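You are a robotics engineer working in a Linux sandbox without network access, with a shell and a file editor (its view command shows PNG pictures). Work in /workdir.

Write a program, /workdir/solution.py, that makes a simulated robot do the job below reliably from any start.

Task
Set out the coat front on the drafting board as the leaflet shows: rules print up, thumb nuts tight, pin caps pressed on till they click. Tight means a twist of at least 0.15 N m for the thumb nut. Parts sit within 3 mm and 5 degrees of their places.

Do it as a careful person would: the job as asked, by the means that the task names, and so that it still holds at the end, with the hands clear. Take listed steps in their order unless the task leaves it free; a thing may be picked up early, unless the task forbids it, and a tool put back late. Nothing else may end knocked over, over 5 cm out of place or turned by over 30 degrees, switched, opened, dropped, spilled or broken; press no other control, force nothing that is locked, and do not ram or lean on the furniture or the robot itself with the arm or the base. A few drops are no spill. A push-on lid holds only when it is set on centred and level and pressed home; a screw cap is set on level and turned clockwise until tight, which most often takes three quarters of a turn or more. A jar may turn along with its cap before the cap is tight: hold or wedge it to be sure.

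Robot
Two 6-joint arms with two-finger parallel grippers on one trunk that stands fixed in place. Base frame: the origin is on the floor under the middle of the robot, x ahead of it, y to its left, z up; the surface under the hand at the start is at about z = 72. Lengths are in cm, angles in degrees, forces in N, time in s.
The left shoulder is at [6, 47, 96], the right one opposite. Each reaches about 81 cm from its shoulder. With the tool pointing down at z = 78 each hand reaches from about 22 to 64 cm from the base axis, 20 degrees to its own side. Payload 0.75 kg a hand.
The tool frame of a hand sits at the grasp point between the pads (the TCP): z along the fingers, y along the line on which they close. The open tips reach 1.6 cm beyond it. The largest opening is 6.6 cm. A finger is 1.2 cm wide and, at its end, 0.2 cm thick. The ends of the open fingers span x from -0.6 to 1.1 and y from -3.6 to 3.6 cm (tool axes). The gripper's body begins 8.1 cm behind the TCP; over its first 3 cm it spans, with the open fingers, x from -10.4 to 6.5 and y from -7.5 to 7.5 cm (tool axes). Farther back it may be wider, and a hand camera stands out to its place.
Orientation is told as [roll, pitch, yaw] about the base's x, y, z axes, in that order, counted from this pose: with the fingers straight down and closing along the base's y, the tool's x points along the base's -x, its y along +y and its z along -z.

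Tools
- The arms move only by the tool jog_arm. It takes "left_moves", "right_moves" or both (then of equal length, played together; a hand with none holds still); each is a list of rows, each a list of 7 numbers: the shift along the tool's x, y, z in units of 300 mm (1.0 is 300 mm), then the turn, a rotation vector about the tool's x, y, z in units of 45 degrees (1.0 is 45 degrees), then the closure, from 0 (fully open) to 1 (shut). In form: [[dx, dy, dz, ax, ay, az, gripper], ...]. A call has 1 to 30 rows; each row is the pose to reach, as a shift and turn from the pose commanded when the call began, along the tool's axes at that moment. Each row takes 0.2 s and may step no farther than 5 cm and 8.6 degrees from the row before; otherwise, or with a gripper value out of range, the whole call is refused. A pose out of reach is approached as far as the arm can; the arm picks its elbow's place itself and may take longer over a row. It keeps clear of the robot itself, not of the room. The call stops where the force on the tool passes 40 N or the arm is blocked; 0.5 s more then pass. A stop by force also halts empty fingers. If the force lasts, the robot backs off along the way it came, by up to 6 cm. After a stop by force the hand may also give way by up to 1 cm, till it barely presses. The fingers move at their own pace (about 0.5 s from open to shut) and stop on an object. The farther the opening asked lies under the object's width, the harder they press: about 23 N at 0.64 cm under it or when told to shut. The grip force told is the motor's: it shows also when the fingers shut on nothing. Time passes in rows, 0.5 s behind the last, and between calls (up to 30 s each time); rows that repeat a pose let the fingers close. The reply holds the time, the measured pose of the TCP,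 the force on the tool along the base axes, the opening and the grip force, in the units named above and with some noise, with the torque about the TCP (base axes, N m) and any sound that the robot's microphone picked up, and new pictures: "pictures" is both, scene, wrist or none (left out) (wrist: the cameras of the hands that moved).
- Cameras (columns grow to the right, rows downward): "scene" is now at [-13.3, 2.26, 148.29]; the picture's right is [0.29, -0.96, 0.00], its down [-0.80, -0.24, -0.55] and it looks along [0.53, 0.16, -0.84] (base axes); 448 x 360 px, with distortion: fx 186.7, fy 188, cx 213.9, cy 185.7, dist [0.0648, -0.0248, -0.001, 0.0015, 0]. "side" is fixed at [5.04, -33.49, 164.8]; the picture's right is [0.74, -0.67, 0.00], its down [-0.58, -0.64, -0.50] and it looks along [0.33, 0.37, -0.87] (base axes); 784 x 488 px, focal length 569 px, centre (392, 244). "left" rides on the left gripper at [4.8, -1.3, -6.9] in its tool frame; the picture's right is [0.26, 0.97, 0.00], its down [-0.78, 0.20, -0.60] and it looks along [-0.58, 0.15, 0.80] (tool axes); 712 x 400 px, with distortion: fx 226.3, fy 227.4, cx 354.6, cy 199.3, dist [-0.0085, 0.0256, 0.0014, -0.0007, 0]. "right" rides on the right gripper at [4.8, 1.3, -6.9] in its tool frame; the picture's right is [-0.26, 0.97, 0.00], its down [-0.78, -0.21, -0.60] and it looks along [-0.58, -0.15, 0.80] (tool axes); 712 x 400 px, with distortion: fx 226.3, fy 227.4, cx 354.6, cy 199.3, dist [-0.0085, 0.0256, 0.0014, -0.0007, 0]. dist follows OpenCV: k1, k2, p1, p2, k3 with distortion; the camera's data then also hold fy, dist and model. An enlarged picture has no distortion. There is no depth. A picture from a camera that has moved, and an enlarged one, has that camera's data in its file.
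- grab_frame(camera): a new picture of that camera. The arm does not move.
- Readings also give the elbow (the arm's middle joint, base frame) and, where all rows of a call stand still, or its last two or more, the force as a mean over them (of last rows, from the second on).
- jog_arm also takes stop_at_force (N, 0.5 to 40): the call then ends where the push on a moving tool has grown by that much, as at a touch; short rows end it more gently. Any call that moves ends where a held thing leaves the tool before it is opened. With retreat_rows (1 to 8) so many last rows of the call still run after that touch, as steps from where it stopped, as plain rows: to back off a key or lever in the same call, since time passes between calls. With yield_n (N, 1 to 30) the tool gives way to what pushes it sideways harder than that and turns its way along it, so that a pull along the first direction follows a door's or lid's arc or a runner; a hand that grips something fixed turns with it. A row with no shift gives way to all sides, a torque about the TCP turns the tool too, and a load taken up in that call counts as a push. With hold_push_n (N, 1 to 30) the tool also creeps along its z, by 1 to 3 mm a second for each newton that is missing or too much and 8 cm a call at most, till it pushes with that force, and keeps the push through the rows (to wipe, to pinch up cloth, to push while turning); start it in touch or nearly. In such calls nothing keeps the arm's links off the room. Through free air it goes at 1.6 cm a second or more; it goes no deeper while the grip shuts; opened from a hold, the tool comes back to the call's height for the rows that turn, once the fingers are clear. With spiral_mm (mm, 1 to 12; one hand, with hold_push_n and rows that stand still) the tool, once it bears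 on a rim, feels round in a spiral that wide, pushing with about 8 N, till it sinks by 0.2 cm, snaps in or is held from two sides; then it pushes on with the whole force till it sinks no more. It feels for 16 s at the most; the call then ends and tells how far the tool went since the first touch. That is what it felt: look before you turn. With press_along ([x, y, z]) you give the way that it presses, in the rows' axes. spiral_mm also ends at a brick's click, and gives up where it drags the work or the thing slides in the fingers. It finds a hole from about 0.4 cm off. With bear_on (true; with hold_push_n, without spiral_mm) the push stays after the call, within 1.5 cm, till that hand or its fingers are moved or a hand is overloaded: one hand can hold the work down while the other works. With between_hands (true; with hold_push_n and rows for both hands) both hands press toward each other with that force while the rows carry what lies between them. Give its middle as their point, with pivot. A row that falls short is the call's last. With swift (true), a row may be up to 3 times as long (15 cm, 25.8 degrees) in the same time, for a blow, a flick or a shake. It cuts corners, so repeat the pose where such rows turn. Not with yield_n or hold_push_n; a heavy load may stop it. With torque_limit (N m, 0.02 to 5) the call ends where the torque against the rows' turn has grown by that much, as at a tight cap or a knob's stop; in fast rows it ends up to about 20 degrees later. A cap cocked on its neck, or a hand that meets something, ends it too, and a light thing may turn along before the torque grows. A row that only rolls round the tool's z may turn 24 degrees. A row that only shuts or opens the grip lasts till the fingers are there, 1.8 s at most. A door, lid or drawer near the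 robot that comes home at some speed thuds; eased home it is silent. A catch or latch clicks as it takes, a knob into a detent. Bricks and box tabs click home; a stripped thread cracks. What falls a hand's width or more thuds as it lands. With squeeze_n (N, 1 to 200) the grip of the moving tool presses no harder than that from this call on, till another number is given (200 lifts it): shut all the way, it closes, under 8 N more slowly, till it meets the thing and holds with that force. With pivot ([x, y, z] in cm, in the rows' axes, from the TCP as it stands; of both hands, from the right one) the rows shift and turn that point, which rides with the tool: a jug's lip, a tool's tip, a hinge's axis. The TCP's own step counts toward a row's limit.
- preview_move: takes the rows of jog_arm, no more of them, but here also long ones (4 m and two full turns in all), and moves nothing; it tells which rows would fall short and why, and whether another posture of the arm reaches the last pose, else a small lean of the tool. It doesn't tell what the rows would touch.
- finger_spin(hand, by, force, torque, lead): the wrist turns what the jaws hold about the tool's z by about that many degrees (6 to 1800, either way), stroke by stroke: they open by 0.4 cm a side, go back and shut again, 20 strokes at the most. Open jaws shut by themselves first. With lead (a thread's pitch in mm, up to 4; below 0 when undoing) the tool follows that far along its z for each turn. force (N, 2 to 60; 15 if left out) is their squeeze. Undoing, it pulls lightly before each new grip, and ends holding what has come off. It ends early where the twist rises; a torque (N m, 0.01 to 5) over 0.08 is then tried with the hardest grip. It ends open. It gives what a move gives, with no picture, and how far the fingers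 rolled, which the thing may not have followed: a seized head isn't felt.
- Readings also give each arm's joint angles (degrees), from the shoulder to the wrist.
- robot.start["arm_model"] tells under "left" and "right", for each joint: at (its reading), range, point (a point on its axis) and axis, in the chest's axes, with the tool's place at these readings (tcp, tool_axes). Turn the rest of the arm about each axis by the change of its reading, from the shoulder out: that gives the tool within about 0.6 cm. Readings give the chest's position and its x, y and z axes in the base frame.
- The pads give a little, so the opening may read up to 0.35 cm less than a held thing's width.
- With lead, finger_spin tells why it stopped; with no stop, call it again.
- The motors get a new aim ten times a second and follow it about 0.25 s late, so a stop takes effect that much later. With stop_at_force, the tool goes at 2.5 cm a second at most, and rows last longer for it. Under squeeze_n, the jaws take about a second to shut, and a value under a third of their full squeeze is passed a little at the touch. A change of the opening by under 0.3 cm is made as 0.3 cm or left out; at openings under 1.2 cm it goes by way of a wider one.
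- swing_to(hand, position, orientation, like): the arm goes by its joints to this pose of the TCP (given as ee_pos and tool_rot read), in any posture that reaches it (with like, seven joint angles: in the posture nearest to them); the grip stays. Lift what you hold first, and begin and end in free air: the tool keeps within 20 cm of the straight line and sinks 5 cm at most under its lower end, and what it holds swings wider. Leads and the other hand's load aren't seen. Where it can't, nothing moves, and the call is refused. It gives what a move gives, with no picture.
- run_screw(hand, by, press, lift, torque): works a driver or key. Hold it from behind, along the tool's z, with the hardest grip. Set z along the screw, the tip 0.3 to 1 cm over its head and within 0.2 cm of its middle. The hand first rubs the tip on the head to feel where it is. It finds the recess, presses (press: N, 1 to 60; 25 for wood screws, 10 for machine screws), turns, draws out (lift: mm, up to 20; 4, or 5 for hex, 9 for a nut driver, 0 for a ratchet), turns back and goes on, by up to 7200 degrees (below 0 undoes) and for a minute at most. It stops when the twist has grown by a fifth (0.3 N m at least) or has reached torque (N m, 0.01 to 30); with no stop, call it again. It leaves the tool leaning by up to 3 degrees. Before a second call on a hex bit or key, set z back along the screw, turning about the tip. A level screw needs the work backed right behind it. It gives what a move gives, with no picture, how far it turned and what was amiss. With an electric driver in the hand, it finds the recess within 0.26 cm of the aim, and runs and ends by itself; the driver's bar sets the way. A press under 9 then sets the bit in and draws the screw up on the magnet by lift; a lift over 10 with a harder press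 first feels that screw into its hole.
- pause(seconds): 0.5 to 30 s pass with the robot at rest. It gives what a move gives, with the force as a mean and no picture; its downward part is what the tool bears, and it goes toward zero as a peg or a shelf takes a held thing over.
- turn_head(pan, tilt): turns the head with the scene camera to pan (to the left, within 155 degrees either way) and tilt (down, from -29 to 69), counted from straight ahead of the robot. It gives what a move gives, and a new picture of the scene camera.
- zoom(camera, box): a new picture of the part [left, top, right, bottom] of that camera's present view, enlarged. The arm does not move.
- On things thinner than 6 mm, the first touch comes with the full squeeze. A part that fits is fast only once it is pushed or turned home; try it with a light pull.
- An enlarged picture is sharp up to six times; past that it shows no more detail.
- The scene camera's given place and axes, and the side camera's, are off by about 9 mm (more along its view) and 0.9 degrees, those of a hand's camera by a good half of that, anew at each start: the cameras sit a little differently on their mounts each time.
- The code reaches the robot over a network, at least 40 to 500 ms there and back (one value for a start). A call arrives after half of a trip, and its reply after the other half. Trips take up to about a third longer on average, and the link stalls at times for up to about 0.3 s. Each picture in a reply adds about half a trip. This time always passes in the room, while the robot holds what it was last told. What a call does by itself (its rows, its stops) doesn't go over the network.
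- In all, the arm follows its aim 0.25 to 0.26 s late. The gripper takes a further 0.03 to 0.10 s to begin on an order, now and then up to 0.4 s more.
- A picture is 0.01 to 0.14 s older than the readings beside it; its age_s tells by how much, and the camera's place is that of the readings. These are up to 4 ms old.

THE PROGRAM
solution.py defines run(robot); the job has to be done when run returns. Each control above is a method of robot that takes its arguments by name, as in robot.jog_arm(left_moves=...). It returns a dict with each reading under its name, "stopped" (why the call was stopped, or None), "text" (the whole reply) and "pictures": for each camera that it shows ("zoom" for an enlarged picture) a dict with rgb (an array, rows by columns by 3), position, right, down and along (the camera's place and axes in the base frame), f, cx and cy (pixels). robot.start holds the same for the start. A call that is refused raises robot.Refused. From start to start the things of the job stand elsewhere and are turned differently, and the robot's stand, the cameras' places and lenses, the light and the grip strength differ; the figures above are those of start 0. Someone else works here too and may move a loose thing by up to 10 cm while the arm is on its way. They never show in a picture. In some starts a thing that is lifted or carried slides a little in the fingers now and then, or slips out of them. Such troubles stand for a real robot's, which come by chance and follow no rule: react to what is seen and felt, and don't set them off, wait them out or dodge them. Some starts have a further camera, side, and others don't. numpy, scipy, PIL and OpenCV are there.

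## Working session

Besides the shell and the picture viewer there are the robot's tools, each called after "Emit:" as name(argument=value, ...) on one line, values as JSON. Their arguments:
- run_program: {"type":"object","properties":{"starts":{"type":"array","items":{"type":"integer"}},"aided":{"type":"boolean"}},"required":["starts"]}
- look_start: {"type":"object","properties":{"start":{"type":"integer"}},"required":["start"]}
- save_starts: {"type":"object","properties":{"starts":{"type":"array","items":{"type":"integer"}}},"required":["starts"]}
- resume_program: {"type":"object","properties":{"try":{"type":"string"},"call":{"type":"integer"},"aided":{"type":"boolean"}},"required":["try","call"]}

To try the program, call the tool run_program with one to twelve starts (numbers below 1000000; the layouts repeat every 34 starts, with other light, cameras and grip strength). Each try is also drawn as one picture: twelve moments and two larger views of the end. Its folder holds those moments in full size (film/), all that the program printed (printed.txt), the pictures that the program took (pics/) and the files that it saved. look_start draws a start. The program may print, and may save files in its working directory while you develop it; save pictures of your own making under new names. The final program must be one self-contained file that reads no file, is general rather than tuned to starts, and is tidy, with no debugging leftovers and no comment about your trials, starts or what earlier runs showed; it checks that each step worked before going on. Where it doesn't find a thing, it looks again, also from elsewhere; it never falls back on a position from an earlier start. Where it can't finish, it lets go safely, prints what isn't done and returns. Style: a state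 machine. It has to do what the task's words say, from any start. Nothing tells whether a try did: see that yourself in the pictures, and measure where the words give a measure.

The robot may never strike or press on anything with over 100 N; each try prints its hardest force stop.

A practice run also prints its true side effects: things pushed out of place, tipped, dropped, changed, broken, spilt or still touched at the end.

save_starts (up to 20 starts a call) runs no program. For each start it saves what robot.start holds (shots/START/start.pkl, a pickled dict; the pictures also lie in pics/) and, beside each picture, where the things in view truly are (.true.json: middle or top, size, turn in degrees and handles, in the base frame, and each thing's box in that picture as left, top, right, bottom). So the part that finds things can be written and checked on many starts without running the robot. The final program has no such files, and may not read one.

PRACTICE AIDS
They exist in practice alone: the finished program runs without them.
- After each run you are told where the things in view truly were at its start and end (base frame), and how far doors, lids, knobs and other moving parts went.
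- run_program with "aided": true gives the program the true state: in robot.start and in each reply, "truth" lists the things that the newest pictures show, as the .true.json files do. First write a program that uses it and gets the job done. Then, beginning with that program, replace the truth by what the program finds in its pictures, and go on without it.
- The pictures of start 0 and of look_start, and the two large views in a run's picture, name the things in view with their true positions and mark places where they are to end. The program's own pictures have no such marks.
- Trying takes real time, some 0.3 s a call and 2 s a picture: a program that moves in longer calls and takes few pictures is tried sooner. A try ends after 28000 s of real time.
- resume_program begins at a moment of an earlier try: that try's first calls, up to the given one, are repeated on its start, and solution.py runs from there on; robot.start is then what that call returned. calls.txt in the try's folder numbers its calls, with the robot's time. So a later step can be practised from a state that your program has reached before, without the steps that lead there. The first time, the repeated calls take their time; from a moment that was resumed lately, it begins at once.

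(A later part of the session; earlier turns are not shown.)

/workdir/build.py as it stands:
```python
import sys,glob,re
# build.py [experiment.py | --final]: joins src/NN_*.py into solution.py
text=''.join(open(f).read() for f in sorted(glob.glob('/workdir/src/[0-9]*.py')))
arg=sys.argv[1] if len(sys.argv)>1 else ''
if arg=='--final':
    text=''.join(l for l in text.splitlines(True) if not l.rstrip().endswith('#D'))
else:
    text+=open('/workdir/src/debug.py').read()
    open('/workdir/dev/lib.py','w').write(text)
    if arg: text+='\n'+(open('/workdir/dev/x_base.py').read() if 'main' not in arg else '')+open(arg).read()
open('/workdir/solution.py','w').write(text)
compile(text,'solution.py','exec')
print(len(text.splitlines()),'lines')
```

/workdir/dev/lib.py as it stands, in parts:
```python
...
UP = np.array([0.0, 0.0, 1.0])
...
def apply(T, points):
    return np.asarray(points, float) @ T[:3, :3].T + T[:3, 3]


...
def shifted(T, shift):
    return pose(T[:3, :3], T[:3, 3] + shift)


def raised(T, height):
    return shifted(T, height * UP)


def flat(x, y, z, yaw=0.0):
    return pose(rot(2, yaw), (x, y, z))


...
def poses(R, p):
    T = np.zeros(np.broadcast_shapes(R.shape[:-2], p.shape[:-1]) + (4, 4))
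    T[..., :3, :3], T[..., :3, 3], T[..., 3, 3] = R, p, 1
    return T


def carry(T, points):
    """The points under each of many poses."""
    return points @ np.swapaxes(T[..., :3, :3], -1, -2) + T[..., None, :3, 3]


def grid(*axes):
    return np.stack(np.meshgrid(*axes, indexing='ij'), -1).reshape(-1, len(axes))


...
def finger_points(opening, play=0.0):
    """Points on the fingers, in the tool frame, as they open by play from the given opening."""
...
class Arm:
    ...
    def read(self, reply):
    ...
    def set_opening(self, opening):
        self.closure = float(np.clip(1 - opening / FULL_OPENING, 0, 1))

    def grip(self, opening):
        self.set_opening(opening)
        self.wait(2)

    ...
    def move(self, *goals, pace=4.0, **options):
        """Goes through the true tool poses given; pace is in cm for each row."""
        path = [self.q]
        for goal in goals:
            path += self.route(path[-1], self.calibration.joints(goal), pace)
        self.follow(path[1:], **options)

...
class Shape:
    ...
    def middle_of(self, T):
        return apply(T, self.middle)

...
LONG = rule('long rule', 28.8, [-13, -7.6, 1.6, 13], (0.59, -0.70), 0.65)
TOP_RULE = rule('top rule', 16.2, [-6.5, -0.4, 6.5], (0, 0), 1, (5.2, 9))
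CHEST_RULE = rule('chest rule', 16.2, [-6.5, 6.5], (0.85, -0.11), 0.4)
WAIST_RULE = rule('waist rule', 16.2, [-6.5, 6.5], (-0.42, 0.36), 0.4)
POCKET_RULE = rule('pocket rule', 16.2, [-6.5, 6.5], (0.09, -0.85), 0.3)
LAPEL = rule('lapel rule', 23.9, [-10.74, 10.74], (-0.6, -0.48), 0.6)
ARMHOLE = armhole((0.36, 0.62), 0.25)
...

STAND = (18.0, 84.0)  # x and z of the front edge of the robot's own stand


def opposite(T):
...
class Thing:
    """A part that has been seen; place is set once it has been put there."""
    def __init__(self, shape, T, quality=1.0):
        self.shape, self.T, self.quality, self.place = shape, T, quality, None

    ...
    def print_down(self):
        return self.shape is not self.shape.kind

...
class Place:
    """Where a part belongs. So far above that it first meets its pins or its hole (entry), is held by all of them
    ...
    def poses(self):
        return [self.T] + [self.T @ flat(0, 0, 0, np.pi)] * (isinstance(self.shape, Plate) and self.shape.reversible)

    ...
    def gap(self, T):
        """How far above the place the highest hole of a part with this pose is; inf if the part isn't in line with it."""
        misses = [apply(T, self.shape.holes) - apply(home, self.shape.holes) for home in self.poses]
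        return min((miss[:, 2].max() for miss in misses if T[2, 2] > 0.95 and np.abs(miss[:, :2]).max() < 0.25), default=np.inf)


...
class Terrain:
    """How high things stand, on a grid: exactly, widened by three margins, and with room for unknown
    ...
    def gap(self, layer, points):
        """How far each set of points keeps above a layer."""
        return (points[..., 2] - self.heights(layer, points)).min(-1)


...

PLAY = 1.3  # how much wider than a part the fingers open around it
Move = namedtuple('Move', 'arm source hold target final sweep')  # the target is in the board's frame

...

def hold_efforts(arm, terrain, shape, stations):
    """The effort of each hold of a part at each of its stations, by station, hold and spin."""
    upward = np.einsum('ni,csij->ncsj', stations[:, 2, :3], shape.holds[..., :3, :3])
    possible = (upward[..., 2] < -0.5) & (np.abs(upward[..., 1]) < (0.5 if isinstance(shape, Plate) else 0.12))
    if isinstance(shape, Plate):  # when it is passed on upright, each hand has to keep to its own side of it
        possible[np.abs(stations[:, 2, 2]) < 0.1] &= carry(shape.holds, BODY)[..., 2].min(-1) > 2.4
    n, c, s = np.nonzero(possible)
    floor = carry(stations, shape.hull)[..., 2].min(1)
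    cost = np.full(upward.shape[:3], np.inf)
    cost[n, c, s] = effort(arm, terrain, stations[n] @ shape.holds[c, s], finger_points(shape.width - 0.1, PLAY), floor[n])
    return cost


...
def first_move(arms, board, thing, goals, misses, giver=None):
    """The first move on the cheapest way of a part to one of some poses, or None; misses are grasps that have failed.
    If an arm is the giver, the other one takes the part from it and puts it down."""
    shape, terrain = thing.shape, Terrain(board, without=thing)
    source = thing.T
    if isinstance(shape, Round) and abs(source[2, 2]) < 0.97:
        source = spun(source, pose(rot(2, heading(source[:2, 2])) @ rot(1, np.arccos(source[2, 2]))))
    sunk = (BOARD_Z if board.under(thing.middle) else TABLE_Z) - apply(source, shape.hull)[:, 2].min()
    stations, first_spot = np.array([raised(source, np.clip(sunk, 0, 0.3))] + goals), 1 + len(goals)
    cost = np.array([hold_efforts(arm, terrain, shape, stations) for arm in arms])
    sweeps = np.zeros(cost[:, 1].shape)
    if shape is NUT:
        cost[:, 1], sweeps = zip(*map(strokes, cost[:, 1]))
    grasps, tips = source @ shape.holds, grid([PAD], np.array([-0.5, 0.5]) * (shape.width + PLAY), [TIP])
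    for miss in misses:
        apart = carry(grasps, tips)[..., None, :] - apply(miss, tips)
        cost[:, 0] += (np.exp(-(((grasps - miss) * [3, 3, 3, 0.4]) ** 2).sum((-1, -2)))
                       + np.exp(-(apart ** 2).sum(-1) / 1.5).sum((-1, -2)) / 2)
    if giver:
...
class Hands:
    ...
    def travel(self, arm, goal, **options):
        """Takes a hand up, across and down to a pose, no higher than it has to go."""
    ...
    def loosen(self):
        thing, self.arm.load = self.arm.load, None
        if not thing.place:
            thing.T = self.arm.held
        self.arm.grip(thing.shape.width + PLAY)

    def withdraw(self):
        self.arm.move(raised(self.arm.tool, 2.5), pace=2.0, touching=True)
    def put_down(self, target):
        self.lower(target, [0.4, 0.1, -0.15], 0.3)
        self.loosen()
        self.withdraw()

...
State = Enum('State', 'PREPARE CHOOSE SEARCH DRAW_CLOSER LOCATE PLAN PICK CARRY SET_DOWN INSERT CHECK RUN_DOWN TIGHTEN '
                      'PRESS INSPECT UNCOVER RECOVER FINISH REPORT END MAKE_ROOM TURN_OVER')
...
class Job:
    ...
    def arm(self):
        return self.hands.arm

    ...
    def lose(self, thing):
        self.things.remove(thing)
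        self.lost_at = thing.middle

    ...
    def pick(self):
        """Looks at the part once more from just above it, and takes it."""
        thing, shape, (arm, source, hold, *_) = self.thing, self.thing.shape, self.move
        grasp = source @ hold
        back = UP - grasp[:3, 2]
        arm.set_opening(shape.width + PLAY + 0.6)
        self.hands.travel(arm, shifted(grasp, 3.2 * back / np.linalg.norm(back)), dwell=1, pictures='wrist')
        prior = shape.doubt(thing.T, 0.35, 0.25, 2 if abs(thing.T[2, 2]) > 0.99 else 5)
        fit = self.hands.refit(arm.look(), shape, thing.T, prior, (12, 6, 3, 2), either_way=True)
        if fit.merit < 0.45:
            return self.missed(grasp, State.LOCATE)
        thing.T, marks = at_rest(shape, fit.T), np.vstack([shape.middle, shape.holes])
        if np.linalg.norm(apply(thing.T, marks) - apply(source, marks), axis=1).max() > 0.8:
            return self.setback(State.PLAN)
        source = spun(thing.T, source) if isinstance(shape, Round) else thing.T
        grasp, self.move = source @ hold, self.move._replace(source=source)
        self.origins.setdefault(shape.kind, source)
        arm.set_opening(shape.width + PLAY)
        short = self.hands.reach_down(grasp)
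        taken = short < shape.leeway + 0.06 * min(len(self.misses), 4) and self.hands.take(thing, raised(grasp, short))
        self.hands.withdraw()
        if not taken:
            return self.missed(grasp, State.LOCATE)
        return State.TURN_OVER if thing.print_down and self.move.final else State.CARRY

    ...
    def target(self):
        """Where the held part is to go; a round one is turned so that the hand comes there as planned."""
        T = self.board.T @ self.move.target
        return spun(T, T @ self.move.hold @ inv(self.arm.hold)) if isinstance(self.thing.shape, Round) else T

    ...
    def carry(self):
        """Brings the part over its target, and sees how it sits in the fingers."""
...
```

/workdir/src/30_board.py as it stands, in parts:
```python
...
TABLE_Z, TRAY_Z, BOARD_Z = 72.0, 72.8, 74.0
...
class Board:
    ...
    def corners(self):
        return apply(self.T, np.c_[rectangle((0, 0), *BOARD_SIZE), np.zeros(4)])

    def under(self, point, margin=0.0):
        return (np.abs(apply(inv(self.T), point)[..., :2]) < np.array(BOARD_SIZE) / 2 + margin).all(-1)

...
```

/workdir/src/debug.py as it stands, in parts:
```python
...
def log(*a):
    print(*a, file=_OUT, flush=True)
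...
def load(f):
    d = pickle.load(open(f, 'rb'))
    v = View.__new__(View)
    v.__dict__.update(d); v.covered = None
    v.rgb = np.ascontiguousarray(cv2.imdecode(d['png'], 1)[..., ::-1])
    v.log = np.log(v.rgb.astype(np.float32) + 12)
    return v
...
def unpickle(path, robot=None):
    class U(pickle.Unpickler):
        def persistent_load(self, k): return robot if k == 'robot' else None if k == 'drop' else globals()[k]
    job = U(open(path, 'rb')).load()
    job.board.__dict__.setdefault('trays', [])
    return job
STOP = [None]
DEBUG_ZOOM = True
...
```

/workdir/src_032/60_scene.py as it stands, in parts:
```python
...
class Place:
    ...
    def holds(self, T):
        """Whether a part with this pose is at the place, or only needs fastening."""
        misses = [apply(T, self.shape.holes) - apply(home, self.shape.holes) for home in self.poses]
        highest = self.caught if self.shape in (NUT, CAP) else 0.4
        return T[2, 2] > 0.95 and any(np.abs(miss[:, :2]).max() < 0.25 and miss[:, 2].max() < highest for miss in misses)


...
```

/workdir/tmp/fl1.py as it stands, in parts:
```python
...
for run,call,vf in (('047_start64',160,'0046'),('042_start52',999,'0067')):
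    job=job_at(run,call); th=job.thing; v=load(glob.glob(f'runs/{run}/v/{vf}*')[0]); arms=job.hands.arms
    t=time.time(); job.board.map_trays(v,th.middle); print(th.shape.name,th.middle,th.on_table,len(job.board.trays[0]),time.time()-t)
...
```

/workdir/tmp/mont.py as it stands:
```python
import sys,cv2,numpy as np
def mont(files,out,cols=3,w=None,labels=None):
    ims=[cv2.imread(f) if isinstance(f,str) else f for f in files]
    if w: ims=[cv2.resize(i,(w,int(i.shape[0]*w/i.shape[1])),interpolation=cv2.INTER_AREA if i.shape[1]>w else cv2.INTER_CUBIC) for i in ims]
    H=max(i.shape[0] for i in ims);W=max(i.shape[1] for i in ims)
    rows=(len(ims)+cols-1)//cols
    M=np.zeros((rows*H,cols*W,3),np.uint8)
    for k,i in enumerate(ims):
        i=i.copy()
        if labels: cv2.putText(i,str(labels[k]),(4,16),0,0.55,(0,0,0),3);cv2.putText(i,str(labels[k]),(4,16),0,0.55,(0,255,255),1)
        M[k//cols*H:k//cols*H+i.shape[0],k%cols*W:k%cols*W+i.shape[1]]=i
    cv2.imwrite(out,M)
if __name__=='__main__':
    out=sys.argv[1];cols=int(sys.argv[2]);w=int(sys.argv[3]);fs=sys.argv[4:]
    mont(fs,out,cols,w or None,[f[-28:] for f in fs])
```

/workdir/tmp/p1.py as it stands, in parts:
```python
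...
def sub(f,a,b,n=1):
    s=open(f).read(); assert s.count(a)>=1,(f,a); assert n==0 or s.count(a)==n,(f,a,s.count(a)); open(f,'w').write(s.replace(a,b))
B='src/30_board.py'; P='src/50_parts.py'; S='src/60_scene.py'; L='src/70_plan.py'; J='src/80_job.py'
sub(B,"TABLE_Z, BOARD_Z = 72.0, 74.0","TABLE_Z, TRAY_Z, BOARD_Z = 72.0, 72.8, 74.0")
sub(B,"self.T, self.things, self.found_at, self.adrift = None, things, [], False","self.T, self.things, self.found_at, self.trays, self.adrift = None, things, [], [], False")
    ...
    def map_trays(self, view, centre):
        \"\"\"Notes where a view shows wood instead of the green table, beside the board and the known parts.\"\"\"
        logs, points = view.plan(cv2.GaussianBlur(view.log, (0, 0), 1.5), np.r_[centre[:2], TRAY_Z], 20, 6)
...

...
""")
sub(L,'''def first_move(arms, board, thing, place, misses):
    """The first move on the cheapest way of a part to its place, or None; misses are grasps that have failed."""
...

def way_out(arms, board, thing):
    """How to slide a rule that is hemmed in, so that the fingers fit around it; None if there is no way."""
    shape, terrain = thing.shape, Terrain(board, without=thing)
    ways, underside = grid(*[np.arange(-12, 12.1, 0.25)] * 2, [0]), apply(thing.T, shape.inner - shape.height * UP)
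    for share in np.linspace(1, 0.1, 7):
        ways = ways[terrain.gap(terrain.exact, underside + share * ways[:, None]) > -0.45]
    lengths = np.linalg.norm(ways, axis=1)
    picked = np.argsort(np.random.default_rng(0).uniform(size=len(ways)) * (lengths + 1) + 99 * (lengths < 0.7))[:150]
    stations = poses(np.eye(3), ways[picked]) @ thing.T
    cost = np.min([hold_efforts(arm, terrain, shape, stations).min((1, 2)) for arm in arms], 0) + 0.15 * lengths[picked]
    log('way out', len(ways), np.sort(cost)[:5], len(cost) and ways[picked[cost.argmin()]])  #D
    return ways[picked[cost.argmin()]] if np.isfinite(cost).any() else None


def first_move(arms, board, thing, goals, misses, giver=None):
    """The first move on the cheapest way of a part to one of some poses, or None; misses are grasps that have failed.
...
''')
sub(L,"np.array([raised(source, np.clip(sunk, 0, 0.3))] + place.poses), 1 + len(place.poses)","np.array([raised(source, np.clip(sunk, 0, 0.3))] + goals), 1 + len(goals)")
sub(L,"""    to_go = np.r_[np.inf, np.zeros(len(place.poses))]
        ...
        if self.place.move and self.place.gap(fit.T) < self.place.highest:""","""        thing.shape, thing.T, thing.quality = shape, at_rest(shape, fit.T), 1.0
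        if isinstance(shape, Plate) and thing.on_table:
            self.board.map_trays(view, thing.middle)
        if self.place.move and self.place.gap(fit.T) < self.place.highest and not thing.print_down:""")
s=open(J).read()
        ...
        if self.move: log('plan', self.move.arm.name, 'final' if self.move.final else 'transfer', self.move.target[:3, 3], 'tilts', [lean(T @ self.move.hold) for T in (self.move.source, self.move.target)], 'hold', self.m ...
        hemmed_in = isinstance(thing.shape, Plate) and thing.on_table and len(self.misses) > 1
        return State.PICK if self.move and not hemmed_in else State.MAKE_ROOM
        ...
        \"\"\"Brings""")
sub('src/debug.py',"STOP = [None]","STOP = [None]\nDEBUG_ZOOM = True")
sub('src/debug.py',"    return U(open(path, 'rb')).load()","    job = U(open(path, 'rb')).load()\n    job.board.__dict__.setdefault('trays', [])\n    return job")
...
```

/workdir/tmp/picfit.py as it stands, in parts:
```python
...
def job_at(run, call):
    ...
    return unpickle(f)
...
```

View /workdir/tmp/m1.png

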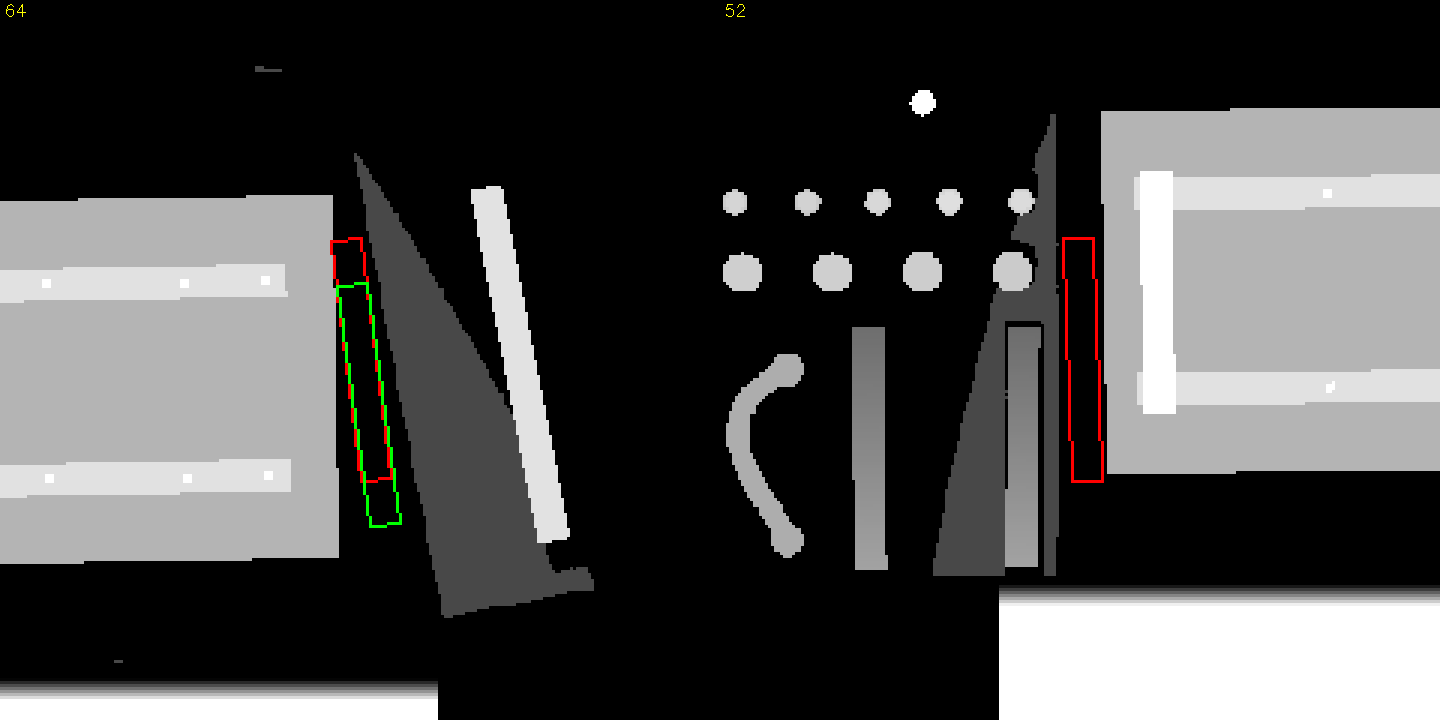

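```bash
cd /workdir; cat > tmp/p2.py <<'E'
exec(open('tmp/p1.py').read().split('sub(B,"TABLE_Z')[0])
sub(L,"grid(*[np.arange(-12, 12.1, 0.25)] * 2, [0])","grid(*[np.arange(-20, 20.1, 0.25)] * 2, [0])")
sub(L,"    picked = np.argsort(np.random.default_rng(0).uniform(size=len(ways)) * (lengths + 1) + 99 * (lengths < 0.7))[:150]\n","    picked = np.random.default_rng(0).permutation(np.flatnonzero(lengths > 0.7))[:250]\n")
sub(L,"PLAY = 1.3  # how much wider than a part the fingers open around it\n","")
sub(S,"""STAND = (18.0, 84.0)  # x and z of the front edge of the robot's own stand
""","""STAND = (18.0, 84.0)  # x and z of the front edge of the robot's own stand
PLAY, SNUG = 1.3, 0.8  # how much wider than a part the fingers open around it: as a rule, and where room is short
""")
sub(S,"self.shape, self.T, self.quality, self.place = shape, T, quality, None","self.shape, self.T, self.quality, self.place, self.play = shape, T, quality, None, PLAY")
sub(L,"def hold_efforts(arm, terrain, shape, stations):","def hold_efforts(arm, terrain, shape, stations, play=PLAY):")
sub(L,"finger_points(shape.width - 0.1, PLAY), floor[n])","finger_points(shape.width - 0.1, play), floor[n])")
sub(L,"[hold_efforts(arm, terrain, shape, stations).min((1, 2)) for arm in arms], 0) + 0.15","[hold_efforts(arm, terrain, shape, stations, thing.play).min((1, 2)) for arm in arms], 0) + 0.15")
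sub(L,"""    cost = np.array([hold_efforts(arm, terrain, shape, stations) for arm in arms])
""","""    cost = np.array([np.concatenate([hold_efforts(arm, terrain, shape, stations[:1], thing.play),
                                     hold_efforts(arm, terrain, shape, stations[1:])]) for arm in arms])
""")
sub(J,"""        if isinstance(shape, Plate) and thing.on_table:
            self.board.map_trays(view, thing.middle)
""","""        thing.play = SNUG if isinstance(shape, Plate) and thing.on_table else PLAY
        if thing.play == SNUG:
            self.board.map_trays(view, thing.middle)
""")
sub(J,"""        arm.set_opening(shape.width + PLAY)
        short =""","""        arm.set_opening(shape.width + thing.play)
        short =""")
sub(J,"""        else:
            arm.grip(thing.shape.width + PLAY)
        return arm.load is not None""","""        else:
            arm.grip(thing.shape.width + thing.play)
        return arm.load is not None""")
sub(J,"hemmed_in = isinstance(thing.shape, Plate) and thing.on_table and len(self.misses) > 1","hemmed_in = thing.play == SNUG and len(self.misses) > 1")
sub('src/debug.py',"    return job\n","    for t in job.things: t.__dict__.setdefault('play', PLAY)\n    return job\n")
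E
python3 tmp/p2.py; python3 build.py; sed -i 's/th=job.thing;/th=job.thing; th.play=SNUG;/' tmp/fl1.py; python3 tmp/fl1.py
```

```text
2506 lines
top rule [45.13 40.   72.22] True 6120 0.05275774002075195
direct (np.float64(12.59008081225004), np.float64(10.354049015486483), np.float64(2.236031796763557), np.float64(0.0))
way out 519 [1.09 1.09 1.16 1.16 1.24] [-0.75  0.    0.  ]
[-0.75  0.    0.  ] 1.8344039916992188
40 1.0556349754333496
2.9240713119506836 left False (np.float64(13.367733265027228), np.float64(2.2861934093699823), np.float64(1.384574530604119), np.float64(9.696965325053126))
[[ 0.69 -0.72  0.   46.54]
 [ 0.72  0.69  0.   21.15]
 [ 0.    0.    1.   74.5 ]
 [ 0.    0.    0.    1.  ]] [0, 0] [-24.04  42.33  84.6   -5.29  52.24 -69.23]
chest rule [45.55 -5.9  72.09] True 3402 0.028795719146728516
direct None
way out 552 [inf inf inf inf inf] [-1.   0.5  0. ]
None 3.349316358566284
```

```bash
cd /workdir; cat > tmp/fl2.py <<'E'
import sys,time; sys.path[:0]=['tmp']
from picfit import *
job=job_at('042_start52',999); th=job.thing; v=load(glob.glob(f'runs/042_start52/v/0067*')[0]); arms=job.hands.arms; board=job.board
board.map_trays(v,th.middle); print(th.T, board.T, board.corners())
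shape, terrain = th.shape, Terrain(board, without=th)
ways, underside = grid(*[np.arange(-20, 20.1, 0.25)] * 2, [0]), apply(th.T, shape.inner - shape.height * UP)
for share in np.linspace(1, 0.1, 7):
    ways = ways[terrain.gap(terrain.exact, underside + share * ways[:, None]) > -0.45]
print(ways.min(0),ways.max(0))
for w in ways[np.argsort(ways[:,0])][::25]:
    st=shifted(th.T,w)[None]; G=(st@shape.holds[:,0]); tips=carry(G,finger_points(1.9,.8))
    g=terrain.gap(terrain.tight,tips)
    print(w,[hold_efforts(a,terrain,shape,st,.8).min().round(1) for a in arms],g.max().round(2),(g>-.15).sum())
E
python3 tmp/fl2.py
```

```text
[[ 1.   -0.04 -0.   45.54]
 [ 0.04  1.    0.   -5.91]
 [ 0.   -0.    1.   71.84]
 [ 0.    0.    0.    1.  ]] [[ 0.01  1.    0.   40.78]
 [-1.    0.01  0.   12.57]
 [ 0.    0.    1.   74.  ]
 [ 0.    0.    0.    1.  ]] [[52.97 -4.29 74.  ]
 [52.59 29.7  74.  ]
 [28.59 29.44 74.  ]
 [28.97 -4.56 74.  ]]
[-20.  -1.   0.] [7.25 0.75 0.  ]
[-20.  -1.   0.] [np.float64(inf), np.float64(inf)] -0.21 0
[-18.75  -1.     0.  ] [np.float64(inf), np.float64(inf)] -0.21 0
[-17.5  -1.    0. ] [np.float64(inf), np.float64(inf)] -0.21 0
[-16.5   0.    0. ] [np.float64(inf), np.float64(inf)] -0.21 0
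[-15.5    0.25   0.  ] [np.float64(inf), np.float64(inf)] -0.21 0
[-14.25  -0.75   0.  ] [np.float64(inf), np.float64(inf)] -0.21 0
[-13.    -0.75   0.  ] [np.float64(inf), np.float64(inf)] -0.21 0
[-11.75  -0.75   0.  ] [np.float64(inf), np.float64(inf)] -0.21 0
[-10.5   -0.75   0.  ] [np.float64(inf), np.float64(inf)] -0.21 0
[-9.25 -0.75  0.  ] [np.float64(inf), np.float64(inf)] -0.57 0
[-8.  0.  0.] [np.float64(inf), np.float64(inf)] -2.21 0
[-6.5   0.25  0.  ] [np.float64(inf), np.float64(inf)] -2.21 0
[-4.75 -0.5   0.  ] [np.float64(inf), np.float64(inf)] -1.01 0
[-3.25 -0.25  0.  ] [np.float64(inf), np.float64(inf)] -1.61 0
[-2.   -0.25  0.  ] [np.float64(inf), np.float64(inf)] -1.39 0
[-0.75 -0.25  0.  ] [np.float64(inf), np.float64(inf)] -1.39 0
[ 0.5  -0.25  0.  ] [np.float64(inf), np.float64(inf)] -1.39 0
[ 1.75 -0.25  0.  ] [np.float64(inf), np.float64(inf)] -1.01 0
[ 3.   -0.25  0.  ] [np.float64(inf), np.float64(inf)] -1.01 0
[ 4.25 -0.25  0.  ] [np.float64(inf), np.float64(inf)] -0.72 0
[5.25 0.   0.  ] [np.float64(inf), np.float64(inf)] -0.21 0
[6.25 0.25 0.  ] [np.float64(inf), np.float64(inf)] -0.21 0
[7.25 0.5  0.  ] [np.float64(inf), np.float64(inf)] -0.21 0
```

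```bash
cd /workdir; cat > tmp/p3.py <<'E'
exec(open('tmp/p1.py').read().split('sub(B,"TABLE_Z')[0])
s=open(L).read()
a=s.index("def way_out("); b=s.index("def first_move(")
s=s[:a]+'''def unsunk(board, shape, T):
    """A fitted pose, raised a little if it reaches into the board or the table."""
    sunk = (BOARD_Z if board.under(shape.middle_of(T)) else TABLE_Z) - apply(T, shape.hull)[:, 2].min()
    return raised(T, np.clip(sunk, 0, 0.3))


def way_out(arms, board, thing):
    """How to slide a rule that is hemmed in, so that the fingers fit around it; None if there is no way."""
    shape, terrain, T = thing.shape, Terrain(board, without=thing), unsunk(board, thing.shape, thing.T)
    ways, underside = grid(*[np.arange(-20, 20.1, 0.25)] * 2, [0]), apply(T, shape.inner - shape.height * UP)
    for share in np.linspace(1, 0.1, 7):
        ways = ways[terrain.gap(terrain.exact, underside + share * ways[:, None]) > -0.45]
    ways = np.random.default_rng(0).permutation(ways[np.linalg.norm(ways, axis=1) > 0.7])[:200]
    for play in (PLAY, SNUG):
        efforts = [hold_efforts(arm, terrain, shape, poses(np.eye(3), ways) @ T, play) for arm in arms]
        cost = np.min(efforts, (0, 2, 3)) + 0.15 * np.linalg.norm(ways, axis=1)
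        log('way out', len(ways), np.sort(cost)[:5], len(cost) and ways[cost.argmin()])  #D
        if np.isfinite(cost).any():
            return ways[cost.argmin()]
    return None


'''+s[b:]
open(L,'w').write(s)
sub(L,"""    sunk = (BOARD_Z if board.under(thing.middle) else TABLE_Z) - apply(source, shape.hull)[:, 2].min()
""","")
sub(L,"np.array([raised(source, np.clip(sunk, 0, 0.3))] + goals)","np.array([unsunk(board, shape, source)] + goals)")
E
python3 tmp/p3.py; python3 build.py; python3 tmp/fl1.py
```

```text
2513 lines
top rule [45.13 40.   72.22] True 6120 0.0722815990447998
direct (np.float64(12.59008081225004), np.float64(10.354049015486483), np.float64(2.236031796763557), np.float64(0.0))
way out 200 [1.44 1.5  1.54 1.54 1.55] [2.25 0.5  0.  ]
[2.25 0.5  0.  ] 1.4183349609375
40 0.9164156913757324
2.5336360931396484 left False (np.float64(11.6289095578839), np.float64(1.4862591009521704), np.float64(0.5402161147007224), np.float64(9.602434342231007))
[[ 0.86 -0.52  0.   45.44]
 [ 0.52  0.86  0.   13.63]
 [ 0.    0.    1.   74.5 ]
 [ 0.    0.    0.    1.  ]] [5, 5] [-35.09  48.34  72.38 -10.5   60.47 -62.73]
chest rule [45.55 -5.9  72.09] True 3402 0.0268247127532959
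direct None
way out 200 [1.95 1.95 2.06 2.1  2.1 ] [-12.25  -0.25   0.  ]
[-12.25  -0.25   0.  ] 2.6483535766601562
40 0.9343414306640625
2.8622992038726807 right False (np.float64(11.595324769807604), np.float64(0.8229446585776001), np.float64(1.1133058900574202), np.float64(9.659074221172585))
[[ 1.   -0.01  0.   38.35]
 [ 0.01  1.    0.    5.04]
 [ 0.    0.    1.   74.5 ]
 [ 0.    0.    0.    1.  ]] [5, 5] [59.57 62.92 42.93  8.4  79.1  62.04]
```

```bash
cd /workdir; cat > dev/u_main.py <<'E'
# experiment: rules put in the gaps and turned over on purpose
_START = int(os.getcwd().split('start')[-1])
_PLANS = {52: [(CHEST_RULE, 'gap+'), (POCKET_RULE, 'flip')], 64: [(TOP_RULE, 'gap-'), (LONG, 'flip')],
          17: [(WAIST_RULE, 'gap+'), (ARMHOLE, 'flip')], 6: [(TOP_RULE, 'flip'), (LAPEL, 'gap-')]}
_TODO = dict(_PLANS[_START])
_search = Job.search
def _fake_search(self):
    state = _search(self)
    if not hasattr(self, 'cut'):
        self.cut = True; self.draws = 0
        self.detours = [next(p for p in self.places if p.shape is s) for s, _ in _PLANS[_START]]
        for p in self.places: p.given_up = p not in self.detours
    return state
Job.search = _fake_search
_down = Thing.print_down.fget
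Thing.print_down = property(lambda self: _down(self) or getattr(self, 'fake', False))
_change = Thing.change_face
def _fake_change(self):
    self.fake = False; _change(self)
Thing.change_face = _fake_change
_plan = Job.plan
def _fake_plan(self):
    what = _TODO.pop(self.thing.shape, '')
    if what == 'flip':
        log('FAKE flip'); self.thing.fake = True
    state = _plan(self)
    if what.startswith('gap'):
        sign = 1 if what[3] == '+' else -1
        T = self.board.T @ flat(sign * 18.25, 0, 0.3, np.pi / 2)
        self.move = first_move(self.hands.arms, self.board, self.thing, [T, T @ flat(0, 0, 0, np.pi)], [])
        log('FAKE gap', self.move.final); self.move = self.move._replace(final=False); self.dropping = True
    return state
Job.plan = _fake_plan
_set = Job.set_down
def _fake_set(self):
    if getattr(self, 'dropping', False):
        self.dropping = False
        self.hands.put_down(self.target()); self.lose(self.thing); self.misses.append(self.move.source @ self.move.hold)
        return State.CHOOSE
    detours, self.detours = self.detours, []
    try: return _set(self)
    finally: self.detours = detours
Job.set_down = _fake_set
def _fake_insert(self):
    log('FAKE done', self.thing.shape.name)
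    self.hands.travel(self.arm, raised(self.origins[self.thing.shape], 1.5) @ self.arm.hold) if self.arm is self.first.get(self.thing.shape) else None
    if self.arm is not self.first.get(self.thing.shape):
        self.hands.put_down(raised(self.target(), self.place.entry + 0.05))
    else:
        self.hands.put_down(self.origins[self.thing.shape])
    self.place.given_up = True
    return State.CHOOSE
_insert = Job.insert
def _fake_insert(self):
    state = _insert(self)
    if self.thing.place:
        log('FAKE done', self.thing.shape.name); self.place.given_up = True
        return State.CHOOSE
    return state
Job.insert = _fake_insert
Job.inspect = lambda self: State.CHOOSE
Place.blocker = lambda self: None
E
python3 build.py dev/u_main.py
```

```text
2576 lines
```

Emit:
run_program(starts=[52,64,6])

```text
start 52: the program ran to its end; ended at 587 s after 311 calls; force stops 0; side effects: none; picture: runs/048_start52/film.png
truly, at the start (base frame, cm): drafting board middle [40.8, 11.7, 74.2], turned -90.0 degrees; long drafting rule middle [42.6, 50.5, 73.8], turned -4.0 degrees; long drafting rule middle [42.2, 45.4, 73.8], turned -4.0 degrees; top line rule middle [41.5, 35.0, 73.8], turned -4.0 degrees; chest line rule middle [51.0, -16.0, 73.8], turned 0.0 degrees; waist line rule middle [51.0, -11.0, 73.8], turned 0.0 degrees; pocket line rule middle [51.0, -21.0, 73.8], turned 0.0 degrees; lapel rule middle [41.9, 40.2, 73.8], turned -4.0 degrees; armhole template middle [51.6, -28.1, 73.8], turned 0.0 degrees; button peg middle [39.0, -33.3, 73.5], turned 62.0 degrees; button peg middle [28.2, -17.4, 74.3], turned 97.0 degrees; thumb nut middle [39.5, -11.5, 73.5], turned 90.0 degrees; thumb nut middle [39.5, -17.5, 73.5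], turned 90.0 degrees; thumb nut middle [39.5, -23.5, 73.5], turned 90.0 degrees; thumb nut middle [39.5, -29.5, 73.5], turned 90.0 degrees; pin cap middle [34.8, -10.9, 73.6], turned 90.0 degrees
truly, at the end (base frame, cm): drafting board middle [40.8, 11.7, 74.2], turned -90.0 degrees; long drafting rule middle [42.6, 50.5, 73.8], turned -4.0 degrees; long drafting rule middle [42.2, 45.4, 73.8], turned -4.0 degrees; top line rule middle [41.5, 35.0, 73.8], turned -4.0 degrees; chest line rule middle [40.8, 9.6, 74.2], turned -180.0 degrees; waist line rule middle [51.0, -11.0, 73.8], turned 0.0 degrees; pocket line rule middle [40.8, 24.1, 75.0], turned -180.0 degrees; lapel rule middle [41.9, 40.2, 73.8], turned -4.0 degrees; armhole template middle [51.6, -28.1, 73.8], turned 0.0 degrees; button peg middle [39.0, -33.3, 73.5], turned 62.0 degrees; button peg middle [28.2, -17.4, 74.3], turned 96.0 degrees; thumb nut middle [39.5, -11.5, 73.5], turned 90.0 degrees; thumb nut middle [39.5, -17.5, 73.5], turned 90.0 degrees; thumb nut middle [39.5, -23.5, 73.5], turned 90.0 degrees; thumb nut middle [39.5, -29.5, 73.5], turned 90.0 degrees; pin cap middle [34.8, -10.9, 73.6], turned 90.0 degrees
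Not done: 2 x long rule, 1 x top rule, 1 x chest rule, 1 x waist rule, 1 x pocket rule, 1 x lapel rule, 1 x armhole template, 4 x thumb nut, 5 x pin cap, 2 x button peg

start 64: the program ran to its end; ended at 417 s after 213 calls; force stops 0; side effects: none; picture: runs/048_start64/film.png
truly, at the start (base frame, cm): drafting board middle [44.9, 20.4, 74.2], turned -90.0 degrees; long drafting rule middle [42.0, 60.2, 73.8], turned 10.0 degrees; long drafting rule middle [42.9, 55.1, 73.8], turned 10.0 degrees; top line rule middle [44.7, 44.9, 73.8], turned 10.0 degrees; chest line rule middle [51.0, -6.0, 73.8], turned 0.0 degrees; waist line rule middle [51.0, -1.0, 73.8], turned 0.0 degrees; pocket line rule middle [51.0, -11.0, 73.8], turned 0.0 degrees; lapel rule middle [43.8, 50.0, 73.8], turned 10.0 degrees; armhole template middle [51.6, -18.1, 73.8], turned 0.0 degrees; button peg middle [48.3, -23.0, 73.5], turned 89.0 degrees; button peg middle [28.7, -1.5, 73.6], turned -81.0 degrees; thumb nut middle [39.5, -1.5, 73.5], turned 90.0 degrees; thumb nut middle [39.5, -7.5, 73.5], turned 90.0 degrees; thumb nut middle [39.5, -13.5, 73.5], turned 90.0 degrees; thumb nut middle [39.5, -19.5, 73.5], turned 90.0 degrees; pin cap middle [35.8, -1.5, 73.6], turned 121.0 degrees
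truly, at the end (base frame, cm): drafting board middle [44.9, 20.4, 74.2], turned -90.0 degrees; long drafting rule middle [42.0, 60.2, 73.8], turned 10.0 degrees; long drafting rule middle [51.4, 19.8, 74.5], turned -90.0 degrees; top line rule middle [44.8, 6.9, 74.2], turned 0.0 degrees; chest line rule middle [51.0, -6.0, 73.8], turned 0.0 degrees; waist line rule middle [51.0, -1.0, 73.8], turned 0.0 degrees; pocket line rule middle [51.0, -11.0, 73.8], turned 0.0 degrees; lapel rule middle [43.8, 50.0, 73.8], turned 10.0 degrees; armhole template middle [51.6, -18.1, 73.8], turned 0.0 degrees; button peg middle [48.3, -23.0, 73.5], turned 89.0 degrees; button peg middle [28.7, -1.5, 73.6], turned -81.0 degrees; thumb nut middle [39.5, -1.5, 73.5], turned 90.0 degrees; thumb nut middle [39.5, -7.5, 73.5], turned 90.0 degrees; thumb nut middle [39.5, -13.5, 73.5], turned 90.0 degrees; thumb nut middle [39.5, -19.5, 73.5], turned 90.0 degrees; pin cap middle [35.8, -1.5, 73.6], turned 121.0 degrees
Not done: 2 x long rule, 1 x top rule, 1 x chest rule, 1 x waist rule, 1 x pocket rule, 1 x lapel rule, 1 x armhole template, 4 x thumb nut, 5 x pin cap, 2 x button peg

start 6: the program ran to its end; ended at 741 s after 297 calls; force stops 0; side effects: none; picture: runs/048_start6/film.png
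truly, at the start (base frame, cm): drafting board middle [39.0, 17.8, 74.2], turned -92.0 degrees; long drafting rule middle [45.2, 56.7, 73.8], turned 1.0 degrees; long drafting rule middle [45.3, 51.5, 73.8], turned 1.0 degrees; top line rule middle [45.6, 41.1, 73.8], turned 1.0 degrees; chest line rule middle [51.0, -11.0, 73.8], turned 0.0 degrees; waist line rule middle [51.0, -6.0, 73.8], turned 0.0 degrees; pocket line rule middle [51.0, -16.0, 73.8], turned 0.0 degrees; lapel rule middle [45.5, 46.3, 73.8], turned 1.0 degrees; armhole template middle [51.6, -23.1, 73.8], turned 0.0 degrees; button peg middle [31.7, -3.9, 74.3], turned 175.0 degrees; button peg middle [27.0, -11.1, 73.5], turned 111.0 degrees; thumb nut middle [39.5, -6.5, 73.5], turned 90.0 degrees; thumb nut middle [39.5, -12.5, 73.5], turned 90.0 degrees; thumb nut middle [39.5, -18.5, 73.5], turned 90.0 degrees; thumb nut middle [40.9, -25.2, 73.5], turned -9.0 degrees; pin cap middle [34.8, -5.9, 73.6], turned 90.0 degrees
truly, at the end (base frame, cm): drafting board middle [39.0, 17.8, 74.2], turned -92.0 degrees; long drafting rule middle [45.2, 56.7, 73.8], turned 1.0 degrees; long drafting rule middle [45.3, 51.5, 73.8], turned 1.0 degrees; top line rule middle [38.6, 4.3, 74.2], turned -2.0 degrees; chest line rule middle [51.0, -11.0, 73.8], turned 0.0 degrees; waist line rule middle [51.0, -6.0, 73.8], turned 0.0 degrees; pocket line rule middle [51.0, -16.0, 73.8], turned 0.0 degrees; lapel rule middle [37.1, 35.9, 72.2], turned -2.0 degrees; armhole template middle [51.6, -23.1, 73.8], turned 0.0 degrees; button peg middle [31.7, -3.9, 74.3], turned 175.0 degrees; button peg middle [27.0, -11.1, 73.5], turned 111.0 degrees; thumb nut middle [39.5, -6.5, 73.5], turned 90.0 degrees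; thumb nut middle [39.5, -12.5, 73.5], turned 90.0 degrees; thumb nut middle [39.5, -18.5, 73.5], turned 90.0 degrees; thumb nut middle [40.9, -25.2, 73.5], turned -9.0 degrees; pin cap middle [34.8, -5.9, 73.6], turned 90.0 degrees
Not done: 2 x long rule, 1 x top rule, 1 x chest rule, 1 x waist rule, 1 x pocket rule, 1 x lapel rule, 1 x armhole template, 4 x thumb nut, 5 x pin cap, 2 x button peg
```

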